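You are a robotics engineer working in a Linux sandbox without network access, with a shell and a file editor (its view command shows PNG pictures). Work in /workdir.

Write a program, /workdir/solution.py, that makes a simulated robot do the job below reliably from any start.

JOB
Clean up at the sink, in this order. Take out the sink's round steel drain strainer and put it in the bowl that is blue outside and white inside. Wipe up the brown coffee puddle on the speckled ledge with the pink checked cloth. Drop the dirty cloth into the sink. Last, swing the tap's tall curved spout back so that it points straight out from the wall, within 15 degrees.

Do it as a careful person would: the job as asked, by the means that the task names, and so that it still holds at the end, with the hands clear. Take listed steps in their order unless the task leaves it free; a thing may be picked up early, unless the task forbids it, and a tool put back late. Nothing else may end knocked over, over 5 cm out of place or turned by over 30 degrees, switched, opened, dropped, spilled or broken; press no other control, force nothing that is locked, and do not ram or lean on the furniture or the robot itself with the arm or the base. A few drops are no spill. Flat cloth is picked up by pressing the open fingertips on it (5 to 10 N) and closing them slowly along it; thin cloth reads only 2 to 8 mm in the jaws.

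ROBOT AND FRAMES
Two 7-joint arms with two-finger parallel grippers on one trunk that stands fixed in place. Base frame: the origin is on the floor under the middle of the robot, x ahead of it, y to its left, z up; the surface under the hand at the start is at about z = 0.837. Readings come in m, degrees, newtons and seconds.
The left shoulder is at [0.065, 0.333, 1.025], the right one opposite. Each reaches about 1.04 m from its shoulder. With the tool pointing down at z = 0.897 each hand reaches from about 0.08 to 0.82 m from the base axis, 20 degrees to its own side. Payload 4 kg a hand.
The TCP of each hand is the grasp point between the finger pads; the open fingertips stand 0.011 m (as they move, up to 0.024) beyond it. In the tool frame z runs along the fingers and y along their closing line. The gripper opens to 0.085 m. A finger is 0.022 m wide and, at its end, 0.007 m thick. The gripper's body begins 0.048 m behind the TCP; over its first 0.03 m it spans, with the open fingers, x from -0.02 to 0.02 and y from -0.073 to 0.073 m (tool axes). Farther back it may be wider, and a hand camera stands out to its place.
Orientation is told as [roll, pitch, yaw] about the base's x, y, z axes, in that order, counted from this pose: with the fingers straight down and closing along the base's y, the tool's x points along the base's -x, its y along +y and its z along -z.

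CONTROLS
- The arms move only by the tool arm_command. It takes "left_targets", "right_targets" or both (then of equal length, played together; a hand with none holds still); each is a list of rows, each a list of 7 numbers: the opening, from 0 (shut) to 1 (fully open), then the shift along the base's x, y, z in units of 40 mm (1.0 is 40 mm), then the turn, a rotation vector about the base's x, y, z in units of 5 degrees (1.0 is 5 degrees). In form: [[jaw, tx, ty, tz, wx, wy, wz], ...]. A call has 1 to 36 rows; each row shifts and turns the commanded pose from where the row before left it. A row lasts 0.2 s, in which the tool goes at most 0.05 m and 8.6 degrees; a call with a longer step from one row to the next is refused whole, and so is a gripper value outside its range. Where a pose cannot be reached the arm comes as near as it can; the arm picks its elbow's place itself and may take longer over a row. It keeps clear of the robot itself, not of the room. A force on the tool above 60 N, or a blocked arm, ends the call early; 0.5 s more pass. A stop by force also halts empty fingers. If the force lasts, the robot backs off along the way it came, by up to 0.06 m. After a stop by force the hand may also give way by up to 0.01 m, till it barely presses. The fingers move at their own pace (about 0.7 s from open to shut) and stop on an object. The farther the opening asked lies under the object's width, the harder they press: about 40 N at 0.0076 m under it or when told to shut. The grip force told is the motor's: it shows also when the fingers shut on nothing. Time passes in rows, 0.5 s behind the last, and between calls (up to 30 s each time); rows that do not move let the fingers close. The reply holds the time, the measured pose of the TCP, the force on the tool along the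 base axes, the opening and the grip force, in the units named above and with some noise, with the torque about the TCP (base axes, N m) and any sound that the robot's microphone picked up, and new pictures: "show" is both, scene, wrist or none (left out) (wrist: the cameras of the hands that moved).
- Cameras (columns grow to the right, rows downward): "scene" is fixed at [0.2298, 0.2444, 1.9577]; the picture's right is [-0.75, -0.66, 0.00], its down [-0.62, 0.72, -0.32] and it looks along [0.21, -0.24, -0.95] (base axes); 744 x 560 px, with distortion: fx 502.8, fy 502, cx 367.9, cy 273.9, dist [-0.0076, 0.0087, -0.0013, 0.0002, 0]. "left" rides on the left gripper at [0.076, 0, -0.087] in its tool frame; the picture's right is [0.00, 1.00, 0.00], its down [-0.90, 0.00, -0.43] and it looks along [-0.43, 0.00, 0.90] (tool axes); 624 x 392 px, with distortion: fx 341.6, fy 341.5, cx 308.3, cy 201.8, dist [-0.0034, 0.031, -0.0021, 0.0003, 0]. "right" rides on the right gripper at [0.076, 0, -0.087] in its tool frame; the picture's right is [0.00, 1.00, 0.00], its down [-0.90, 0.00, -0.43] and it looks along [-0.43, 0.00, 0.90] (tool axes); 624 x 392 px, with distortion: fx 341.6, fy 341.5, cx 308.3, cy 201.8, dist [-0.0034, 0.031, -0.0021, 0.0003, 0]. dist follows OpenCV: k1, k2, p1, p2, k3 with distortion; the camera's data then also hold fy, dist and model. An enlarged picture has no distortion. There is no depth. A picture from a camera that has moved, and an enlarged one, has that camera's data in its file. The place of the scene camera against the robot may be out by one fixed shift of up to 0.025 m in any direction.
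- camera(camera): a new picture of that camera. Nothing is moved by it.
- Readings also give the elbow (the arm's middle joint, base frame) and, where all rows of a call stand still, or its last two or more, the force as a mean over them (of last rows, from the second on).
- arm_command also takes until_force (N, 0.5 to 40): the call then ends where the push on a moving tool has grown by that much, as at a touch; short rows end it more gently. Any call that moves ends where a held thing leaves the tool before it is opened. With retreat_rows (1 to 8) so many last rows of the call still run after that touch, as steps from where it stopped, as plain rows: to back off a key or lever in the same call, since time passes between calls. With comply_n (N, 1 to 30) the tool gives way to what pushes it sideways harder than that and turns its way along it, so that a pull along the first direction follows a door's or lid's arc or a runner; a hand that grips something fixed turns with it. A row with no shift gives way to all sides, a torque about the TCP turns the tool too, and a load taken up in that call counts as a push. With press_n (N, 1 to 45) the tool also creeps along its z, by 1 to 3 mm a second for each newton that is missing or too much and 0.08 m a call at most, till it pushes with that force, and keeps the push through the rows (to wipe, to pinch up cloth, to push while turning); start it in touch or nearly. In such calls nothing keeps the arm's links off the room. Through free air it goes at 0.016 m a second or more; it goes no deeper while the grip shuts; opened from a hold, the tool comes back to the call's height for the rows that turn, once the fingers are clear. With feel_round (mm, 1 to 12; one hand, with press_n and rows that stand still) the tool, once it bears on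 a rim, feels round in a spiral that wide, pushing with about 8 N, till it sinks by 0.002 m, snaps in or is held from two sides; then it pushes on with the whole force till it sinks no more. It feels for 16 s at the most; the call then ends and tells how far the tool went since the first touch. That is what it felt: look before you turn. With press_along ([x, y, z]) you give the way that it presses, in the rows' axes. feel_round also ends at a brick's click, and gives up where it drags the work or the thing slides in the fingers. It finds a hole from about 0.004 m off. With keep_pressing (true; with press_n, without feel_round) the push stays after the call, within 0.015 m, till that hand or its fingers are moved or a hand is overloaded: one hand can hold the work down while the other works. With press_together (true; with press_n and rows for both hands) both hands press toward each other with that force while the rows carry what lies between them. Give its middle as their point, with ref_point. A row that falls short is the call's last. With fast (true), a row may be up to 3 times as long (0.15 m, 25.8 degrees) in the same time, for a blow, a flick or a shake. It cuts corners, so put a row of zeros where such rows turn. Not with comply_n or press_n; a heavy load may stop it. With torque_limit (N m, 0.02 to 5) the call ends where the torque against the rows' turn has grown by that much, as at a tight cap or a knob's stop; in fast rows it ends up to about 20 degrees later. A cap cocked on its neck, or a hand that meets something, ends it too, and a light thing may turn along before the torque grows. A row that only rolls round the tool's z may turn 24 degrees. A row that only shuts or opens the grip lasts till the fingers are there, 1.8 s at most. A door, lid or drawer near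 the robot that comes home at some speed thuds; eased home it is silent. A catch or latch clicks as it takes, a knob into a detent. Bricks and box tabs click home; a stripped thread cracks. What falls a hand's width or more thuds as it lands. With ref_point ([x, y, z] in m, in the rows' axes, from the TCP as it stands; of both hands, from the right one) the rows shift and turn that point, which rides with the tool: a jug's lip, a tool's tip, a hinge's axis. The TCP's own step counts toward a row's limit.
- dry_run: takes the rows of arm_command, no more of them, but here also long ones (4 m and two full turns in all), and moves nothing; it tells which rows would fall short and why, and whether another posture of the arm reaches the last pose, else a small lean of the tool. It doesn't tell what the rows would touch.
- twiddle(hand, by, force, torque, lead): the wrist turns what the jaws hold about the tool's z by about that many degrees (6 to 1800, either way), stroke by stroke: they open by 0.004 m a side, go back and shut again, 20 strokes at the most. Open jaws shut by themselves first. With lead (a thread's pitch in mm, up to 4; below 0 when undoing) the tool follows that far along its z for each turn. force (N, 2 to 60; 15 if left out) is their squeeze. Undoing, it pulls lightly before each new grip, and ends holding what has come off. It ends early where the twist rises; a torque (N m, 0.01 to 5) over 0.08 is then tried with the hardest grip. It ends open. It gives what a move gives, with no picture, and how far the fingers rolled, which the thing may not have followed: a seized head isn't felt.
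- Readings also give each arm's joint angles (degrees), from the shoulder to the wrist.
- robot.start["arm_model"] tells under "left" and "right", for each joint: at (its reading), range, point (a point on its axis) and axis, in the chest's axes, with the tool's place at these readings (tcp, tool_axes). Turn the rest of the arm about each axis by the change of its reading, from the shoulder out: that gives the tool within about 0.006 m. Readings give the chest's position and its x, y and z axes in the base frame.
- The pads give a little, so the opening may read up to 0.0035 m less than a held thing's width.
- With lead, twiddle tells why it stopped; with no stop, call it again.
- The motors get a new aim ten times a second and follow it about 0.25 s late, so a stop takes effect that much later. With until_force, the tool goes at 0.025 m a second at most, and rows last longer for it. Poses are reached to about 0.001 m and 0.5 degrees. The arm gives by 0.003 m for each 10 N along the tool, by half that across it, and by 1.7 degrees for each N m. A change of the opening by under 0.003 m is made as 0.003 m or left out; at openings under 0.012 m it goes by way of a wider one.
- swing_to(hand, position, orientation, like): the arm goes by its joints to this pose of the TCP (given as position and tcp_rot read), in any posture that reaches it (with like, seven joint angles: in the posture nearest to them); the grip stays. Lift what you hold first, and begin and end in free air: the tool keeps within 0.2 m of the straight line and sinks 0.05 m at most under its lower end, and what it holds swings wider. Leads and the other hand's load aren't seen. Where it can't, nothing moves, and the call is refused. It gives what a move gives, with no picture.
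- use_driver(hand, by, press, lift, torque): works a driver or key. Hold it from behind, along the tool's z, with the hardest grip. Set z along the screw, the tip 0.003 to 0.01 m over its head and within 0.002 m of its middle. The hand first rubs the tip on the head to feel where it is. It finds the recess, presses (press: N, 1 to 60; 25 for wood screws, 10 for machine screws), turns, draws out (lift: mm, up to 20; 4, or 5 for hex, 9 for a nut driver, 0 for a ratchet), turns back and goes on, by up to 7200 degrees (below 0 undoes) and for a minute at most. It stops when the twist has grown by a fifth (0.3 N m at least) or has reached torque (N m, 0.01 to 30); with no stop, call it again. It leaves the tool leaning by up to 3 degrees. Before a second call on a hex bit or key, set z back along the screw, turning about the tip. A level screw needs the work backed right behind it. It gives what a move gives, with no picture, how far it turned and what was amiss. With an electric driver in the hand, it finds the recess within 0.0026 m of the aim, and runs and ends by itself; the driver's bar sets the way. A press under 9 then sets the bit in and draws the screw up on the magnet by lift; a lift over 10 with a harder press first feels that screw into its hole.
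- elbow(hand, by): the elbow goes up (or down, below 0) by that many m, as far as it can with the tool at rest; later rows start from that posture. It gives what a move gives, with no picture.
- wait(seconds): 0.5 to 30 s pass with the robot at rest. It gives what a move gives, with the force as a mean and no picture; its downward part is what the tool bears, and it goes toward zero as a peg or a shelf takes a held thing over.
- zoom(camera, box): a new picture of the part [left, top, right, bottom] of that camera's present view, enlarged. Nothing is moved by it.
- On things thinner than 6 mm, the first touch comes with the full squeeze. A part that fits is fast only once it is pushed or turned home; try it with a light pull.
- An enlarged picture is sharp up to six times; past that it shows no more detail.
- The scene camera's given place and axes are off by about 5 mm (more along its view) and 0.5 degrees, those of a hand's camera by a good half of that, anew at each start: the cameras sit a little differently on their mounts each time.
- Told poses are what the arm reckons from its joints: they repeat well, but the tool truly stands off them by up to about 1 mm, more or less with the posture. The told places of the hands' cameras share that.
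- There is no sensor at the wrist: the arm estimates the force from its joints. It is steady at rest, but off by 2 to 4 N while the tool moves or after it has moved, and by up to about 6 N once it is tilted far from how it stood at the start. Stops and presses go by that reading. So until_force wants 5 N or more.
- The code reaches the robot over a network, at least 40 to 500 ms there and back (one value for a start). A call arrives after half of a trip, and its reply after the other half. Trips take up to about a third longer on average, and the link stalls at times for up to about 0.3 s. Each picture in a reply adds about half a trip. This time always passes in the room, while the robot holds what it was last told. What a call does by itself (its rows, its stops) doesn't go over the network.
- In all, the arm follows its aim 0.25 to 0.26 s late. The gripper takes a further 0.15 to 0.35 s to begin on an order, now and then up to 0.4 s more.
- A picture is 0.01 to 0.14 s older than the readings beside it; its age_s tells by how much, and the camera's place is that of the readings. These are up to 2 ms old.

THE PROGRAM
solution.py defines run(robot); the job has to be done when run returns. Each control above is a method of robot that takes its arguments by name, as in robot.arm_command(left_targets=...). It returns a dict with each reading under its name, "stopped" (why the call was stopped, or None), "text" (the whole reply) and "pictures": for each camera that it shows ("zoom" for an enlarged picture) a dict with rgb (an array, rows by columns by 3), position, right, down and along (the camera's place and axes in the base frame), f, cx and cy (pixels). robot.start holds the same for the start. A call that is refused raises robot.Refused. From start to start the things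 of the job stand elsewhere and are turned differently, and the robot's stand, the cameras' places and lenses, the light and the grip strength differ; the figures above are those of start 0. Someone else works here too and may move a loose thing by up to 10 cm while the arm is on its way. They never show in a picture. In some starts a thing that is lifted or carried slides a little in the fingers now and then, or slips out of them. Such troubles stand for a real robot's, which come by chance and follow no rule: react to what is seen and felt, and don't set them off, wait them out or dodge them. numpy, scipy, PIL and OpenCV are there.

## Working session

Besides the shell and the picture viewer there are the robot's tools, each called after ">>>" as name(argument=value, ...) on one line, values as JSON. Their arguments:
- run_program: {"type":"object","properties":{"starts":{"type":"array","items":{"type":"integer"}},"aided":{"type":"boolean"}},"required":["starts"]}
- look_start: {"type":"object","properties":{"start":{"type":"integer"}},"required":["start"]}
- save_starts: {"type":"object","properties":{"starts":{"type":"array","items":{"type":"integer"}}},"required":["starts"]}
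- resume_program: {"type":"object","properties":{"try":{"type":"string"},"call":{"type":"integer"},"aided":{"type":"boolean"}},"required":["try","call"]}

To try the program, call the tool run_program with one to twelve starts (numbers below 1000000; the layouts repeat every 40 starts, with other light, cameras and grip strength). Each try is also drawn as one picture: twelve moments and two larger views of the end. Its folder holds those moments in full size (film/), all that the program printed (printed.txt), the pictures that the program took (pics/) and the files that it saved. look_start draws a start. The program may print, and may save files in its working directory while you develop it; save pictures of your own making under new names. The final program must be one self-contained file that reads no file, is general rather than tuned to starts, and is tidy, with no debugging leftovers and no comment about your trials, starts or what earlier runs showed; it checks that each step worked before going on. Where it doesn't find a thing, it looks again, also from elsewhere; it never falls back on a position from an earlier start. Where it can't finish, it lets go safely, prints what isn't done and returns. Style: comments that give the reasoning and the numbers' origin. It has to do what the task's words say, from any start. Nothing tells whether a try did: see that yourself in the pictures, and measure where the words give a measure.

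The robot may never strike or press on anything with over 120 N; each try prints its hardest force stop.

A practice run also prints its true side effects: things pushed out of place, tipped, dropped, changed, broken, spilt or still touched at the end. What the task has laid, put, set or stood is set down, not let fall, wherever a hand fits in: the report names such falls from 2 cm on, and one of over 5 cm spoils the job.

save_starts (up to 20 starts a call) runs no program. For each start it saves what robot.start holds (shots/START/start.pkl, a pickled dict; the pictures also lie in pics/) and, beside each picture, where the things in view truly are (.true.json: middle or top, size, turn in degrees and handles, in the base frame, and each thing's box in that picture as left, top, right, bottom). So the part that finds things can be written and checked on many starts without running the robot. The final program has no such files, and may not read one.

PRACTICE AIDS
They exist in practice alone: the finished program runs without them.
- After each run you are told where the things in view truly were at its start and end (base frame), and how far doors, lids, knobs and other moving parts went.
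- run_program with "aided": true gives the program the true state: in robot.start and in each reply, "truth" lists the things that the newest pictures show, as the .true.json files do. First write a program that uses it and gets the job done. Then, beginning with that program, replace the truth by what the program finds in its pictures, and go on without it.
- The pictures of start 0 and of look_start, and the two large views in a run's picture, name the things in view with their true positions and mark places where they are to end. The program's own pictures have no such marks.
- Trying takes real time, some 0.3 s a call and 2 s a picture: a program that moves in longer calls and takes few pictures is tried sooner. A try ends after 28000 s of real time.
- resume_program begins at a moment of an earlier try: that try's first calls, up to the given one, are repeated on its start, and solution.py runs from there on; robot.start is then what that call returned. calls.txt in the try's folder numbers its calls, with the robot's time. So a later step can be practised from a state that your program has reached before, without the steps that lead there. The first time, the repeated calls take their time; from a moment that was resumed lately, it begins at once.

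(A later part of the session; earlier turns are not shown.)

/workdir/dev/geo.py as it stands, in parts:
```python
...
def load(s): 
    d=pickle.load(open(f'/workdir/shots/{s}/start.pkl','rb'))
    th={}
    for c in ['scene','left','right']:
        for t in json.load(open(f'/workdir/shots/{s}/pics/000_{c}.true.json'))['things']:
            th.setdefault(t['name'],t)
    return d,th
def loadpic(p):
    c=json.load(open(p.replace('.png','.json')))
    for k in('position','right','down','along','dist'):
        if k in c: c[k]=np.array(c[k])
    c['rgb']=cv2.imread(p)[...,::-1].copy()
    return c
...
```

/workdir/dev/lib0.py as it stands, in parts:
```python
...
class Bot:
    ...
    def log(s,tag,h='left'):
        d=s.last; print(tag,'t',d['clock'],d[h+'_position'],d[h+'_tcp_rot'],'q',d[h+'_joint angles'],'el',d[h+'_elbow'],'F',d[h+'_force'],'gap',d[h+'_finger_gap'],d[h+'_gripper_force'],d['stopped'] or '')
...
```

View /workdir/dev/a.jpg

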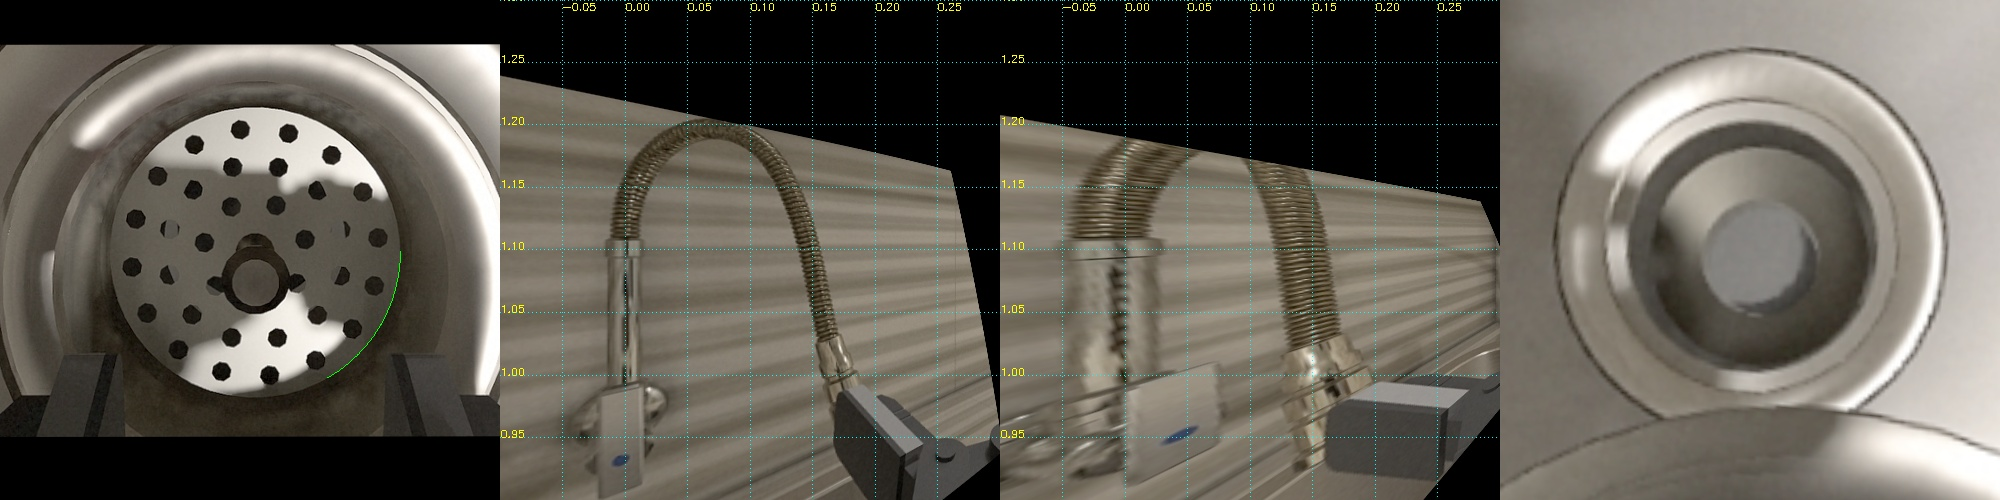

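```bash
cd /workdir; cat > dev/p1.py <<'E'
"""Clean up at the sink: strainer into the bowl, wipe the ledge, cloth into the
sink, spout straight.

The left arm does the work, since only it reaches the drain. Its camera rides on
the far side of the hand, where it clears the sink's front wall and looks
straight down while the fingers lean outward for reach. The right hand only
lends its camera. The scene camera may be out by 0.025 m, so it only tells where
to look; whatever is touched is first measured with a hand camera.

Lengths are in m, angles in degrees, all in the base frame. Sizes of things were
measured in enlarged pictures; their places are always found anew.
"""

import cv2
import numpy as np
from scipy.ndimage import map_coordinates
from scipy.optimize import minimize
from scipy.signal import fftconvolve
from scipy.spatial.transform import Rotation

UP = np.array([0.0, 0.0, 1.0])

# The counter's height is given with the job; the other heights hang on it.
COUNTER_Z = 0.837
DRAIN_Z = COUNTER_Z - 0.199         # the drain's flange
SINK_FLOOR_Z = DRAIN_Z + 0.005      # the floor slopes up from the drain
SINK_OPENING = np.array([0.18, 0.21])   # half sizes in x and y, about the drain
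FLANGE_RADIUS = 0.0585

# The strainer is a basket with a knob on a post. Heights count from its floor.
RIM_RADIUS, RIM_HEIGHT = 0.043, 0.034
FLOOR_RADIUS = 0.0293
HOLE_RINGS = ((0.0246, 16), (0.0178, 12))   # radius, number of holes
HOLE_SIZE = 0.0037
KNOB_SIZE, KNOB_HEIGHT = 0.0108, 0.029
SEATED_Z = DRAIN_Z - 0.035          # its floor while it sits in the drain

BOWL_RADIUS, BOWL_HEIGHT, BOWL_FLOOR = 0.074, 0.068, 0.008

CLOTH_THICKNESS = 0.018             # folded, as it lies

# The spout's middle line as (distance from its upright axis, z, tube radius).
RISER = np.array([[0.0, z, 0.008] for z in np.linspace(1.00, 1.13, 14)])
HOSE = np.array([[np.interp(z, [0.98, 1.02, 1.05, 1.10, 1.13], [0.175, 0.165, 0.156, 0.147, 0.138]),
                  z, 0.012 if z < 1.025 else 0.008] for z in np.linspace(0.98, 1.13, 16)])

# Where the left arm can work at all: x range, y range.
WORK_AREA = (0.15, 1.10), (-0.60, 0.62)


# --------------------------------------------------------------------- geometry

def turn(axis, degrees):
    return Rotation.from_euler(axis, degrees, degrees=True).as_matrix()


FINGERS_DOWN = np.diag([-1.0, 1.0, -1.0])   # the tool's axes at [0, 0, 0]


def attitude(heading=0.0, lean=0.0, spin=0.0):
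    """Tool axes with the fingers leaning from straight down toward a heading.

    Without spin the camera is on the side that the fingers lean to.
    """
    return turn("z", heading) @ turn("y", -lean) @ turn("z", 180 + spin) @ FINGERS_DOWN


def level(heading):
    return np.array([np.cos(np.radians(heading)), np.sin(np.radians(heading)), 0.0])


def at(place, z):
    return np.array([place[0], place[1], z])


def apart(a, b):
    """Distance seen from above."""
    return float(np.hypot(a[0] - b[0], a[1] - b[1]))


def around(place, half):
    return (place[0] - half, place[0] + half), (place[1] - half, place[1] + half)


def grid(area, z, cell):
    """Points of a level plane; rows run along x, columns along y."""
    xs, ys = (np.arange(low, high, cell) for low, high in area)
    return np.stack(np.broadcast_arrays(xs[:, None], ys[None, :], z), axis=-1)


# ----------------------------------------------------------------------- vision

def blur(image, sigma):
    return cv2.GaussianBlur(np.asarray(image, np.float32), (0, 0), sigma)


def disc(radius):
    size = 2 * max(1, int(round(radius))) + 1
    return cv2.getStructuringElement(cv2.MORPH_ELLIPSE, (size, size))


def log_grey(rgb):
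    # Logarithms make contrasts the same in light and shade; 12 damps dark grain.
    return np.log(rgb.mean(axis=-1) + 12.0)


def tint(rgb):
    """Red and blue against green, as logarithms, so brightness drops out."""
    logs = np.log(rgb + 4.0)
    return logs[..., 0] - logs[..., 1], logs[..., 2] - logs[..., 1]


class View:
    """A picture, its camera, and which of its pixels the robot leaves free."""

    def __init__(self, picture):
        self.rgb = np.asarray(picture["rgb"], np.float32)
        self.origin = np.array(picture["position"], float)
        self.axes = np.array([picture[k] for k in ("right", "down", "along")], float)
        self.focal = np.array([picture["f"], picture.get("fy", picture["f"])])
        self.centre = np.array([picture["cx"], picture["cy"]])
        self.dist = picture.get("dist", np.zeros(5))
        self.free = np.ones(self.rgb.shape[:2], np.uint8)

    def depth(self, points):
        return (points - self.origin) @ self.axes[2]

    def project(self, points):
        local = (np.asarray(points, float) - self.origin) @ self.axes.T
        x, y = np.moveaxis(local[..., :2] / np.maximum(local[..., 2:], 1e-3), -1, 0)
        # Far outside the picture the lens polynomial would fold back into it.
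        r = np.minimum(x * x + y * y, 2.0)
        k1, k2, p1, p2, k3 = self.dist
        gain = 1 + r * (k1 + r * (k2 + r * k3))
        near = r < 2.0
        u = x * gain + near * (2 * p1 * x * y + p2 * (r + 2 * x * x))
        v = y * gain + near * (2 * p2 * x * y + p1 * (r + 2 * y * y))
        return np.stack([u, v], axis=-1) * self.focal + self.centre

    def hide_ball(self, middle, radius):
        depth = self.depth(middle)
        if depth > radius:
            # The six poles bound the outline well also where it is stretched.
            poles = middle + radius * np.vstack([self.axes, -self.axes])
            spot = self.project(middle)
            size = np.linalg.norm(self.project(poles) - spot, axis=1).max()
            if np.abs(spot).max() < 5000:
                cv2.circle(self.free, tuple(int(c) for c in spot), int(min(size, 5000)), 0, -1)

    def hide_hull(self, corners):
        pixels = np.clip(self.project(corners), -5000, 5000).astype(np.int32)
        cv2.fillConvexPoly(self.free, cv2.convexHull(pixels), 0)

    def sample(self, image, points):
        """Values of a one-channel image at points in space; 0 outside the picture."""
        pixels = self.project(points)
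        return map_coordinates(image, [pixels[..., 1], pixels[..., 0]], order=1, output=float)

    def plan(self, points):
        """The picture redrawn on a grid of points, and where those are seen."""
        pixels = np.clip(self.project(points), -10, 10000).astype(np.float32)
        # Where a cell covers several pixels, average them instead of picking one.
        cell = np.linalg.norm(points[0, 1] - points[0, 0])
        span = cell * self.focal[0] / max(self.depth(points.mean(axis=(0, 1))), 0.1)
        source = blur(self.rgb, 0.4 * span) if span > 1.5 else self.rgb
        rgb = cv2.remap(source, pixels, None, cv2.INTER_LINEAR, borderMode=cv2.BORDER_REPLICATE)
        return rgb, cv2.remap(self.free, pixels, None, cv2.INTER_NEAREST) > 0


def ring_scores(view, points, radius):
    """For each grid point: how well edges run along a circle about it (-1 to 1).

    Only the edges' direction counts, not whether they are light or dark, because
    polished steel and glaze change their shading with every view. Speckles point
    all ways and stripes one way, so both add up to nothing.
    """
    rgb, seen = view.plan(points)
    cell = np.linalg.norm(points[0, 1] - points[0, 0])
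    gx, gy = np.gradient(blur(log_grey(rgb), 0.6))
    strength = blur(gx * gx + gy * gy, 0.8) + 0.02 ** 2     # 2 % a cell is grain
    field = (blur(gx * gx - gy * gy, 0.8) + 2j * blur(gx * gy, 0.8)) / strength
    reach = int(radius / cell) + 3
    x, y = np.mgrid[-reach:reach + 1, -reach:reach + 1]
    ring = np.exp(-0.5 * (np.hypot(x, y) - radius / cell) ** 2 / 0.7 ** 2)
    ring /= ring.sum()
    votes = fftconvolve(field * seen, ring * np.exp(-2j * np.arctan2(y, x)), "same").real
    # A partly hidden circle is judged by what is seen, but a short arc cannot win.
    return votes / np.maximum(fftconvolve(seen, ring, "same"), 0.55)


def peaks(scores, points, count, least):
    """The best local maxima as (score, point), best first."""
    scores = scores.astype(np.float32)
    rows, cols = np.nonzero((scores >= cv2.dilate(scores, disc(8))) & (scores > least))
    order = np.argsort(-scores[rows, cols])[:count]
    return [(float(scores[rows[k], cols[k]]), points[rows[k], cols[k]]) for k in order]


def cell_size(view, z):
    """About one pixel's width on a level plane, as a grid's cell."""
    return float(np.clip((view.origin[2] - z) / view.focal[0], 0.001, 0.002))


def circle(middle, radius, count=72):
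    angles = np.linspace(0, 2 * np.pi, count, endpoint=False)
    return middle + radius * np.stack([np.cos(angles), np.sin(angles), 0 * angles], axis=-1)


def roughness(view, points):
    """Typical difference in brightness between neighbours in a row of points."""
    seen = view.sample(view.free, points) > 0.99
    steps = np.abs(np.diff(view.sample(log_grey(view.rgb), points)))[seen[1:] & seen[:-1]]
    return float(np.median(steps)) if len(steps) > 8 else np.inf


def find_drains(view, area=WORK_AREA):
    """Likely places of the drain, best first: two rings in a smooth steel floor."""
    points = grid(area, DRAIN_Z, cell_size(view, DRAIN_Z))
    scores = np.minimum(ring_scores(view, points, FLANGE_RADIUS), ring_scores(view, points, RIM_RADIUS))
    return [(score, place) for score, place in peaks(scores, points, 6, 0.35)
            if roughness(view, circle(place, 0.075)) < 0.06]


def blueness(view, middle):
    """How much bluer than its surroundings the bowl's edge is, over its bluest third."""
    red, blue = tint(view.rgb)
    rings = np.stack([circle(middle, r) for r in BOWL_RADIUS + np.linspace(-0.006, 0.006, 13)])
    seen = view.sample(view.free, rings).min(axis=0) > 0.99
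    values = view.sample(blue - red, rings)[:, seen]
    return float(np.percentile(values.max(axis=0) - np.median(values, axis=0), 67)) if seen.any() else 0.0


def find_bowls(view, area=WORK_AREA):
    """Likely middles of the bowl's rim, best first: a ring with a smooth, pale inside."""
    z = COUNTER_Z + BOWL_HEIGHT
    points = grid(area, z, cell_size(view, z))
    found = peaks(ring_scores(view, points, BOWL_RADIUS), points, 6, 0.35)
    return [(score, place) for score, place in found if roughness(view, circle(place, 0.064)) < 0.04]


def blobs(mask, least):
    """The connected parts of a mask with at least so many cells, largest first."""
    count, labels, stats, _ = cv2.connectedComponentsWithStats(mask.astype(np.uint8))
    sizes = stats[1:count, cv2.CC_STAT_AREA]
    return [labels == k + 1 for k in np.argsort(-sizes) if sizes[k] >= least]


def is_pink(rgb):
    # The cloth reads about (0.8, 0.3); wood and coffee are as red, but lack blue.
    red, blue = tint(rgb)
    return (red > 0.35) & (blue > 0.0) & (rgb[..., 0] > 25)


def find_cloth(view, z, area=WORK_AREA):
    """The cloth's points on the plane at height z, or None."""
    cell = 0.002
    points = grid(area, z, cell)
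    rgb, seen = view.plan(points)
    # Closing by 8 mm bridges its white stripes.
    mask = cv2.morphologyEx((is_pink(rgb) & seen).astype(np.uint8), cv2.MORPH_CLOSE, disc(0.008 / cell))
    parts = blobs(mask, 0.002 / cell ** 2)      # a seventh of it is enough to know it
    return points[parts[0]] if parts else None


def coffee_map(view, points):
    """Masks on a grid of the ledge: where coffee lies, and where it would be seen."""
    rgb, seen = view.plan(points)
    cell = np.linalg.norm(points[0, 1] - points[0, 0])
    rgb = blur(rgb, 0.0015 / cell)              # evens out the ledge's speckles
    seen &= cv2.dilate(is_pink(rgb).astype(np.uint8), disc(0.006 / cell)) == 0
    seen &= (rgb.min(axis=-1) < 225) & (rgb.max(axis=-1) > 30)      # neither glare nor black
    if not seen.any():
        return seen, seen
    red, blue = tint(rgb)
    brown = red - blue
    # Over the ledge's own tint, the puddle is 0.7 browner and a thin remnant 0.35;
    # the damp trace of the cloth, which dries by itself, and shadows stay under 0.2.
    return seen & (brown - np.median(brown[seen]) > 0.27), seen


def find_puddle(view, area=WORK_AREA):
    """The puddle's points, or None: the largest brown patch with speckles all round."""
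    cell = 0.002
    points = grid(area, COUNTER_Z, cell)
    wet, seen = coffee_map(view, points)
    grey = log_grey(view.plan(points)[0])
    # Speckles vary along x and y alike, unlike the striped top or wood grain.
    gx, gy = np.gradient(grey)
    speckled = np.minimum(blur(np.abs(gx), 4), blur(np.abs(gy), 4)) > 0.018
    for part in blobs(wet, 0.0008 / cell ** 2):
        grown = [cv2.dilate(part.astype(np.uint8), disc(r / cell)) > 0 for r in (0.012, 0.028)]
        border = grown[1] & ~grown[0] & seen
        if part.sum() * cell ** 2 < 0.03 and border.any() and (speckled & ~wet)[border].mean() > 0.65:
            return points[part]
    return None
E
cat > dev/t7.py <<'E'
import sys,time; sys.path.insert(0,'dev')
from geo import load
from p1 import *
np.set_printoptions(precision=3,suppress=True,linewidth=200)
for s in range(40):
    d,th=load(s); v=View(d['pictures']['scene']); S=np.array(th['sink strainer']['centre']); B=th['cereal bowl']['centre']; C=th['checked cloth']['centre']
    t=time.time()
    dr=find_drains(v); bo=find_bowls(v); cl=find_cloth(v,.855); pu=find_puddle(v)
    print(s,'D',[(round(a,2),round(apart(p,S),3)) for a,p in dr],'B',[(round(a,2),round(apart(p,B),3),round(blueness(v,p),2)) for a,p in bo],'C',cl is not None and round(apart(cl.mean(0),C),3),'P',pu is not None and ((pu.mean(0)-S)[:2],len(pu)),round(time.time()-t,1))
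E
python3 dev/t7.py
```

```text
0 D [(0.83, 0.025), (0.43, 0.384), (0.39, 0.855)] B [(0.76, 0.021, 0.06), (0.6, 0.514, 0.02), (0.45, 0.816, 0.02), (0.41, 0.513, 0.03), (0.39, 0.291, 0.02)] C 0.019 P (array([-0.399,  0.005]), 1537) 0.4
1 D [(0.83, 0.011), (0.39, 0.947), (0.38, 0.395)] B [(0.66, 0.011, 0.09), (0.55, 0.325, 0.01), (0.39, 0.74, 0.01), (0.38, 0.631, 0.02), (0.36, 0.422, 0.03)] C 0.015 P (array([-0.434, -0.002]), 1637) 0.3
2 D [(0.85, 0.027), (0.44, 0.726)] B [(0.81, 0.025, 0.08), (0.49, 0.242, 0.02), (0.4, 0.834, 0.01), (0.4, 0.303, 0.03), (0.38, 0.635, 0.06), (0.36, 0.764, 0.03)] C 0.022 P (array([-0.418,  0.021]), 1632) 0.3
3 D [(0.85, 0.013), (0.39, 0.347), (0.37, 0.251), (0.35, 0.433)] B [(0.57, 0.006, 0.08), (0.41, 0.275, 0.02), (0.39, 0.287, 0.02), (0.37, 0.608, 0.01), (0.37, 0.432, 0.03)] C 0.016 P (array([-0.429, -0.013]), 1177) 0.3
4 D [(0.83, 0.024), (0.42, 0.39), (0.36, 0.233)] B [(0.52, 0.008, 0.06), (0.46, 0.683, 0.05), (0.45, 0.377, 0.03), (0.43, 0.89, 0.02), (0.41, 0.909, 0.02), (0.4, 0.674, 0.02)] C 0.015 P (array([-0.403, -0.002]), 1616) 0.4
5 D [(0.77, 0.019), (0.46, 0.425)] B [(0.69, 0.02, 0.05), (0.51, 0.442, 0.02), (0.41, 0.566, 0.02), (0.41, 0.384, 0.01), (0.4, 0.711, 0.02), (0.4, 0.789, 0.05)] C 0.018 P (array([-0.403,  0.008]), 1577) 0.3
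6 D [(0.72, 0.007), (0.39, 0.369)] B [(0.84, 0.009, 0.09), (0.46, 0.57, 0.03), (0.43, 0.386, 0.03), (0.42, 0.402, 0.03), (0.42, 0.408, 0.02), (0.41, 0.329, 0.03)] C 0.009 P (array([-0.424,  0.007]), 1649) 0.3
7 D [(0.84, 0.011), (0.39, 0.315), (0.37, 0.289), (0.36, 0.343)] B [(0.44, 0.018, 0.06), (0.4, 0.472, 0.02), (0.38, 0.435, 0.02), (0.38, 0.513, 0.03), (0.35, 0.147, 0.01)] C 0.016 P (array([-0.422, -0.012]), 1464) 0.3
8 D [(0.86, 0.041)] B [(0.61, 0.035, 0.07), (0.41, 0.567, 0.04), (0.41, 0.524, 0.05), (0.4, 0.383, 0.02), (0.4, 0.281, 0.02), (0.39, 0.576, 0.04)] C 0.033 P (array([-0.391,  0.015]), 1659) 0.3
9 D [(0.82, 0.007)] B [(0.49, 0.011, 0.05), (0.42, 0.322, 0.02), (0.41, 0.593, 0.05), (0.41, 0.518, 0.06), (0.41, 0.298, 0.03)] C 0.003 P (array([-0.416, -0.004]), 1607) 0.3
10 D [(0.77, 0.004), (0.44, 0.381), (0.37, 0.251), (0.36, 0.351)] B [(0.86, 0.004, 0.04), (0.52, 0.313, 0.02), (0.41, 0.459, 0.01), (0.39, 0.155, 0.03), (0.37, 0.428, 0.01)] C 0.005 P (array([-0.43 , -0.005]), 1335) 0.3
11 D [(0.87, 0.011), (0.38, 0.636), (0.37, 0.711)] B [(0.65, 0.01, 0.1), (0.41, 0.198, 0.02), (0.35, 0.324, 0.02), (0.35, 0.611, 0.04)] C 0.012 P (array([-0.428,  0.008]), 1653) 0.3
12 D [(0.8, 0.032)] B [(0.83, 0.023, 0.06), (0.51, 0.42, 0.02), (0.44, 0.55, 0.05), (0.43, 0.668, 0.01), (0.43, 0.55, 0.01), (0.39, 0.537, 0.03)] C 0.026 P (array([-0.414, -0.026]), 1608) 0.3
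13 D [(0.84, 0.009)] B [(0.72, 0.014, 0.06), (0.57, 0.854, 0.02), (0.52, 0.308, 0.03), (0.51, 0.449, 0.01), (0.46, 0.229, 0.05), (0.46, 0.425, 0.01)] C 0.045 P (array([-0.428,  0.01 ]), 1606) 0.3
14 D [(0.83, 0.018), (0.37, 0.396), (0.35, 0.154)] B [(0.72, 0.017, 0.07), (0.62, 0.308, 0.02), (0.41, 0.534, 0.05), (0.41, 0.399, 0.03), (0.38, 0.287, 0.01), (0.36, 0.512, 0.05)] C 0.016 P (array([-0.409,  0.004]), 1726) 0.3
15 D [(0.77, 0.031), (0.38, 0.463), (0.37, 0.413)] B [(0.85, 0.023, 0.07), (0.43, 0.451, 0.02), (0.43, 0.51, 0.03), (0.39, 0.64, 0.01), (0.37, 0.133, 0.07)] C 0.022 P (array([-0.405,  0.018]), 1650) 0.3
16 D [(0.83, 0.007), (0.48, 0.398), (0.36, 0.423), (0.35, 0.379)] B [(0.62, 0.014, 0.07), (0.53, 0.296, 0.02), (0.42, 1.003, 0.01), (0.41, 0.679, 0.04), (0.4, 0.977, 0.01), (0.39, 1.024, 0.01)] C 0.003 P (array([-0.414, -0.002]), 1594) 0.3
17 D [(0.85, 0.017)] B [(0.65, 0.015, 0.06), (0.48, 0.256, 0.01), (0.44, 0.618, 0.05), (0.43, 0.805, 0.01), (0.43, 0.628, 0.04), (0.42, 0.745, 0.01)] C 0.014 P (array([-0.426, -0.01 ]), 1643) 0.3
18 D [(0.8, 0.018), (0.4, 0.367)] B [(0.51, 0.296, 0.04), (0.48, 0.223, 0.01), (0.44, 0.059, 0.01), (0.4, 0.335, 0.05), (0.39, 0.211, 0.03), (0.38, 0.011, 0.06)] C 0.014 P (array([-0.415, -0.015]), 1611) 0.3
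19 D [(0.84, 0.023), (0.43, 0.284), (0.43, 0.29), (0.38, 0.281), (0.38, 0.286), (0.37, 0.312)] B [(0.89, 0.025, 0.11), (0.53, 0.223, 0.01), (0.46, 0.013, 0.09), (0.45, 0.365, 0.03), (0.43, 0.182, 0.02), (0.42, 0.41, 0.03)] C 0.026 P (array([-0.406, -0.031]), 1285) 0.4
20 D [(0.86, 0.007)] B [(0.59, 0.007, 0.11), (0.46, 0.493, 0.04), (0.43, 0.501, 0.04), (0.36, 0.552, 0.03), (0.36, 0.688, 0.02)] C 0.008 P (array([-0.424,  0.024]), 1101) 0.4
21 D [(0.83, 0.015), (0.4, 0.304), (0.38, 0.399), (0.36, 0.339)] B [(0.43, 0.519, 0.01), (0.4, 0.477, 0.03)] C 0.021 P (array([-0.436, -0.003]), 1458) 0.3
22 D [(0.82, 0.022)] B [(0.58, 0.368, 0.02), (0.47, 0.024, 0.07), (0.45, 0.625, 0.06), (0.38, 0.86, 0.01), (0.37, 0.881, 0.01), (0.36, 0.772, 0.04)] C 0.017 P (array([-0.403, -0.012]), 1582) 0.3
23 D [(0.83, 0.012), (0.38, 0.35), (0.36, 0.232), (0.36, 0.849)] B [(0.67, 0.012, 0.09), (0.44, 0.41, 0.04), (0.38, 0.261, 0.03), (0.36, 0.436, 0.02)] C 0.011 P (array([-0.419,  0.017]), 1142) 0.3
24 D [(0.8, 0.019)] B [(0.71, 0.018, 0.07), (0.44, 0.617, 0.06), (0.43, 0.394, 0.02), (0.43, 0.722, 0.01), (0.36, 0.436, 0.02)] C 0.021 P (array([-0.429,  0.01 ]), 1390) 0.3
25 D [(0.75, 0.019), (0.38, 0.384)] B [(0.68, 0.019, 0.05), (0.45, 0.189, 0.04), (0.41, 0.655, 0.04), (0.4, 0.277, 0.03), (0.36, 0.206, 0.01)] C 0.014 P (array([-0.41,  0.01]), 1583) 0.3
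26 D [(0.84, 0.035), (0.38, 1.016), (0.37, 0.316), (0.36, 0.319), (0.36, 0.325), (0.36, 0.36)] B [(0.64, 0.027, 0.08), (0.46, 0.532, 0.01), (0.45, 0.446, 0.04), (0.45, 0.304, 0.02), (0.39, 0.259, 0.02)] C 0.026 P (array([-0.395, -0.009]), 1630) 0.4
27 D [(0.84, 0.014), (0.4, 0.395), (0.37, 0.43), (0.36, 0.363), (0.35, 0.427)] B [(0.46, 0.638, 0.06), (0.46, 0.248, 0.03), (0.36, 0.01, 0.07)] C 0.008 P (array([-0.413, -0.006]), 1638) 0.3
28 D [(0.79, 0.014), (0.39, 0.426)] B [(0.62, 0.013, 0.04), (0.43, 0.609, 0.06), (0.4, 0.272, 0.02), (0.38, 0.158, 0.01), (0.38, 0.264, 0.01)] C 0.008 P (array([-0.411,  0.002]), 1604) 0.3
29 D [(0.82, 0.021), (0.38, 0.281), (0.36, 0.557), (0.36, 0.28)] B [(0.77, 0.013, 0.1), (0.46, 0.568, 0.02), (0.44, 0.376, 0.03), (0.44, 0.558, 0.03), (0.39, 0.363, 0.02), (0.39, 0.528, 0.06)] C 0.021 P (array([-0.432, -0.015]), 1578) 0.3
30 D [(0.82, 0.013)] B [(0.49, 0.827, 0.02), (0.49, 0.32, 0.03), (0.48, 0.722, 0.06), (0.44, 0.729, 0.05), (0.43, 0.214, 0.04), (0.43, 0.65, 0.06)] C 0.009 P (array([-0.414,  0.008]), 1627) 0.3
31 D [(0.84, 0.02), (0.37, 0.265), (0.37, 0.922), (0.36, 0.932)] B [(0.68, 0.028, 0.17), (0.5, 0.284, 0.02), (0.47, 0.049, 0.06), (0.35, 0.297, 0.01)] C 0.022 P (array([-0.399,  0.045]), 249) 0.4
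32 D [(0.81, 0.021)] B [(0.84, 0.016, 0.06), (0.52, 0.437, 0.02), (0.43, 0.321, 0.02), (0.38, 0.719, 0.01)] C 0.015 P (array([-0.424, -0.019]), 1167) 0.3
33 D [(0.82, 0.017), (0.36, 0.329)] B [(0.85, 0.021, 0.1), (0.54, 0.398, 0.02), (0.43, 0.01, 0.07), (0.41, 0.462, 0.02), (0.41, 0.449, 0.02), (0.36, 0.548, 0.01)] C 0.022 P (array([-0.421, -0.024]), 1580) 0.3
34 D [(0.82, 0.02), (0.38, 0.345), (0.37, 0.348), (0.36, 0.344), (0.35, 0.347)] B [(0.54, 0.022, 0.05), (0.48, 0.244, 0.03), (0.46, 0.191, 0.01), (0.44, 0.125, 0.03), (0.41, 0.146, 0.05)] C 0.015 P (array([-0.402,  0.005]), 1524) 0.3
35 D [(0.79, 0.017), (0.41, 0.388)] B [(0.69, 0.017, 0.07), (0.49, 0.318, 0.01), (0.38, 0.584, 0.06), (0.37, 0.279, 0.04), (0.36, 0.612, 0.02), (0.36, 0.541, 0.03)] C 0.012 P (array([-0.409, -0.01 ]), 1601) 0.3
36 D [(0.81, 0.015)] B [(0.74, 0.015, 0.05), (0.49, 0.446, 0.03), (0.44, 0.765, 0.04), (0.43, 0.294, 0.01), (0.43, 0.307, 0.01), (0.43, 0.756, 0.03)] C 0.019 P (array([-0.438,  0.004]), 1486) 0.3
37 D [(0.82, 0.027), (0.36, 0.23)] B [(0.51, 0.388, 0.01), (0.48, 0.025, 0.07), (0.44, 0.237, 0.04), (0.39, 0.643, 0.04)] C 0.022 P (array([-0.399,  0.002]), 1624) 0.3
38 D [(0.79, 0.027), (0.42, 0.409), (0.35, 0.491)] B [(0.74, 0.023, 0.05), (0.48, 0.199, 0.01), (0.4, 0.241, 0.01)] C 0.021 P (array([-0.4  ,  0.007]), 1684) 0.3
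39 D [(0.84, 0.016), (0.41, 0.398)] B [(0.59, 0.013, 0.06), (0.44, 0.664, 0.04), (0.37, 0.555, 0.04), (0.37, 0.679, 0.04), (0.36, 0.76, 0.02)] C 0.015 P (array([-0.429, -0.01 ]), 1625) 0.3
```

```bash
cd /workdir; cat > dev/p2.py <<'E'


def hole_contrast(grey, hole_pixels):
    """Spots of a hole's size, scaled so that faint and strong ones count alike."""
    spots = blur(grey, 0.25 * hole_pixels) - blur(grey, 0.6 * hole_pixels)
    return spots / (np.sqrt(blur(spots * spots, 1.5 * hole_pixels)) + 0.01)


def find_hole_patterns(view, z, area):
    """Likely middles of the strainer's floor lying level at height z, best first.

    A ring of n holes makes the brightness swing n times round its circle,
    however the strainer is turned. An empty drain has rings too, but no holes.
    """
    cell = 0.0008
    points = grid(area, z, cell)
    rgb, seen = view.plan(points)
    spots = hole_contrast(log_grey(rgb), HOLE_SIZE / cell) * seen
    reach = int(FLOOR_RADIUS / cell)
    x, y = np.mgrid[-reach:reach + 1, -reach:reach + 1]
    swings = []
    for radius, count in HOLE_RINGS:
        ring = np.exp(-0.5 * (np.hypot(x, y) - radius / cell) ** 2)
        wave = ring / ring.sum() * np.exp(1j * count * np.arctan2(y, x))
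        swings.append(np.abs(fftconvolve(spots, wave, "same")))
    return peaks(np.mean(swings, axis=0), points, 3, 0.3)


def fit_hole_pattern(view, guess):
    """Refines a level floor's middle in x, y and, from its size in the picture, z."""
    spots = hole_contrast(log_grey(view.rgb), HOLE_SIZE * view.focal[0] / view.depth(guess)) * view.free
    angles = np.linspace(0, 2 * np.pi, 128, endpoint=False)
    # Searching along the line of sight keeps the pattern centred while it scales.
    sight = (guess - view.origin) / (guess - view.origin)[2]
    steps = np.array([[0.001, 0, 0], [0, 0.001, 0], 0.005 * sight])

    def cost(shift):
        return -np.mean([np.abs(np.mean(view.sample(spots, circle(guess + shift @ steps, radius, 128))
                                        * np.exp(1j * count * angles))) for radius, count in HOLE_RINGS])

    best = minimize(cost, np.zeros(3), method="Nelder-Mead",
                    options={"initial_simplex": np.vstack([np.zeros(3), np.eye(3)]), "xatol": 0.02})
    return -best.fun, guess + best.x @ steps


def upright_contrast(view):
    """How far each pixel differs from its row nearby.

    The wall's stripes are level in a camera that faces it, so only upright
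    things stand out; their soft shadows do so far less than the tap itself.
    """
    grey = np.clip(view.rgb.mean(axis=-1), 0, 255)
    behind = median_filter(grey[:, ::4], size=(1, 21), mode="nearest")
    behind = cv2.resize(behind, grey.shape[::-1], interpolation=cv2.INTER_LINEAR)
    return blur(np.minimum(np.abs(np.log((grey + 12) / (behind + 12))), 0.4) / 0.4, 1.0)


def spout_line(pivot, angle, part):
    """Points of a part of the spout; angle is its swing to the robot's right."""
    angle = np.radians(np.asarray(angle, float))[..., None]
    pivot = np.asarray(pivot, float)[..., None, :]
    return np.stack(np.broadcast_arrays(pivot[..., 0] - part[:, 0] * np.cos(angle),
                                        pivot[..., 1] - part[:, 0] * np.sin(angle), part[:, 1]), axis=-1)


def tube_score(view, contrast, line, radii):
    """Contrast across a tube along this line, less the contrast just beside it."""
    sideways = view.axes[0] * radii[:, None]
    inside = np.mean([view.sample(contrast, line + k * sideways) for k in (-0.7, 0, 0.7)], axis=0)
    beside = np.mean([view.sample(contrast, line + k * sideways) for k in (-1.8, 1.8)], axis=0)
    seen = view.sample(view.free, line)
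    return ((inside - beside) * seen).sum(axis=-1) / np.maximum(seen.sum(axis=-1), 0.5 * len(radii))


def fit_spout(views, area):
    """The spout's upright axis within an area, its swing, and how sure that is.

    Both the riser and the hose that hangs from it must match in every view, so
    that one cannot be taken for the other.
    """
    contrasts = [upright_contrast(view) for view in views]

    def scores(pivot, angle, part):
        line = spout_line(pivot, angle, part)
        return np.array([tube_score(view, contrast, line, part[:, 2])
                         for view, contrast in zip(views, contrasts)])

    def both(pivot, angle):
        return scores(pivot, 0.0, RISER).mean(axis=0) + scores(pivot, angle, HOSE).mean(axis=0)

    pivots = grid(area, 0.0, 0.004).reshape(-1, 3)[:, :2]
    pivots = pivots[np.argsort(-scores(pivots, 0.0, RISER).mean(axis=0))[:150]]
    angles = np.arange(-75.0, 75.0, 1.5)
    table = both(pivots[:, None, :], angles[None, :])
    row, col = np.unravel_index(np.argmax(table), table.shape)
    steps = np.array([0.003, 0.002, 1.0])
    start = np.array([*pivots[row], angles[col]])
    best = minimize(lambda s: -both((start + s * steps)[:2], (start + s * steps)[2]), np.zeros(3),
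                    method="Nelder-Mead",
                    options={"initial_simplex": np.vstack([np.zeros(3), np.eye(3)]), "xatol": 0.05})
    x, y, angle = start + best.x * steps
    sure = min(scores((x, y), 0.0, RISER).min(), scores((x, y), angle, HOSE).min())
    return np.array([x, y]), float(angle), float(sure)
E
sed -i 's/from scipy.ndimage import map_coordinates/from scipy.ndimage import map_coordinates, median_filter/' dev/p1.py
cat dev/p1.py dev/p2.py > dev/vis.py
cat > dev/t8.py <<'E'
import sys,time; sys.path.insert(0,'dev')
from geo import loadpic
from vis import *
np.set_printoptions(precision=4,suppress=True,linewidth=200)
for f in ['005_start17/pics/%03d_left'%k for k in (6,7,9,10,12)]+['005_start17/pics/011_zoom','006_start17/pics/013_left','008_start17/pics/042_left','004_start12/pics/001_zoom']:
    v=View(loadpic('runs/'+f+'.png')); t=time.time()
    r=find_hole_patterns(v,SEATED_Z,around((.83,.27),.17))
    print(f,[(round(a,2),p[:2]) for a,p in r], r and fit_hole_pattern(v,r[0][1]), [(round(a,2),p[:2]) for a,p in find_drains(v,around((.83,.27),.2))][:2],round(time.time()-t,2))
v=View(loadpic('runs/006_start17/pics/019_left.png')); r=find_hole_patterns(v,.846,around((.39,-.17),.17)); print(r,fit_hole_pattern(v,r[0][1]))
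for k in (14,15,19):
    v=View(loadpic('runs/006_start17/pics/%03d_left.png'%k)); print(k,[(round(a,2),p[:2],round(blueness(v,p),2)) for a,p in find_bowls(v,around((.39,-.17),.25))])
for fs in (['008_start17/pics/043_left','008_start17/pics/044_left'],['008_start17/pics/044_left','008_start17/pics/046_left'],['009_start17/pics/059_left','009_start17/pics/060_left']):
    vs=[View(loadpic('runs/'+f+'.png')) for f in fs]; t=time.time()
    print(fit_spout(vs,((.95,1.15),(.1,.4))),time.time()-t)
cv2.imwrite('dev/a.jpg',np.hstack([upright_contrast(View(loadpic('runs/'+f+'.png')))*255 for f in ['008_start17/pics/044_left','008_start17/pics/046_left','009_start17/pics/060_left']]))
E
python3 dev/t8.py
```

```text
005_start17/pics/006_left [(0.58, array([0.8464, 0.2528]))] (np.float64(0.5698905468947226), array([0.8426, 0.2522, 0.6116])) [(0.87, array([0.8468, 0.2496]))] 0.1
005_start17/pics/007_left [(0.7, array([0.8448, 0.2512])), (0.36, array([0.84  , 0.2336]))] (np.float64(0.7829371493208144), array([0.8442, 0.2511, 0.6091])) [(0.9, array([0.8481, 0.2497]))] 0.11
005_start17/pics/009_left [(0.76, array([0.8448, 0.2504])), (0.32, array([0.84  , 0.2336]))] (np.float64(0.871360643990148), array([0.8451, 0.2505, 0.6064])) [(0.93, array([0.846, 0.252]))] 0.16
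005_start17/pics/010_left [(0.76, array([0.844 , 0.2504])), (0.33, array([0.8488, 0.2672])), (0.32, array([0.84  , 0.2336]))] (np.float64(0.8856418839218435), array([0.8442, 0.2503, 0.6032])) [(0.65, array([0.843, 0.249]))] 0.17
005_start17/pics/012_left [(0.65, array([0.8456, 0.2504]))] (np.float64(0.7893575167960036), array([0.8451, 0.2504, 0.6023])) [(0.64, array([0.845, 0.251]))] 0.18
005_start17/pics/011_zoom [(0.72, array([0.8448, 0.2504])), (0.37, array([0.8496, 0.2672])), (0.32, array([0.856 , 0.2632]))] (np.float64(0.868956470998455), array([0.8447, 0.2501, 0.6036])) [] 0.19
006_start17/pics/013_left [] [] [(0.8, array([0.8432, 0.2521])), (0.39, array([0.8282, 0.2417]))] 0.14
008_start17/pics/042_left [] [] [(0.36, array([0.6335, 0.1575]))] 0.12
004_start12/pics/001_zoom [(0.63, array([0.8   , 0.2728])), (0.31, array([0.8176, 0.268 ]))] (np.float64(0.7690110220526203), array([0.7912, 0.2694, 0.623 ])) [(0.91, array([0.799, 0.272]))] 0.21
[(0.4615790545940399, array([ 0.3896, -0.1744,  0.846 ]))] (np.float64(0.519883578996748), array([ 0.3895, -0.1746,  0.8468]))
14 [(0.51, array([ 0.386, -0.169]), 0.38)]
15 [(0.71, array([ 0.385, -0.168]), 0.55)]
19 [(0.5, array([ 0.384, -0.17 ]), 0.36), (0.38, array([ 0.227, -0.223]), 0.1)]
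(array([1.0513, 0.2529]), 40.904999575071926, 0.3694519944095407) 0.5052645206451416
(array([1.0542, 0.2529]), 40.69830595732036, 0.3921745983721185) 0.5115678310394287
(array([1.0534, 0.2542]), 0.10396436964525888, 0.3754815854860888) 0.5414049625396729[ WARN:0@3.957] global loadsave.cpp:1063 imwrite_ Unsupported depth image for selected encoder is fallbacked to CV_8U.
```

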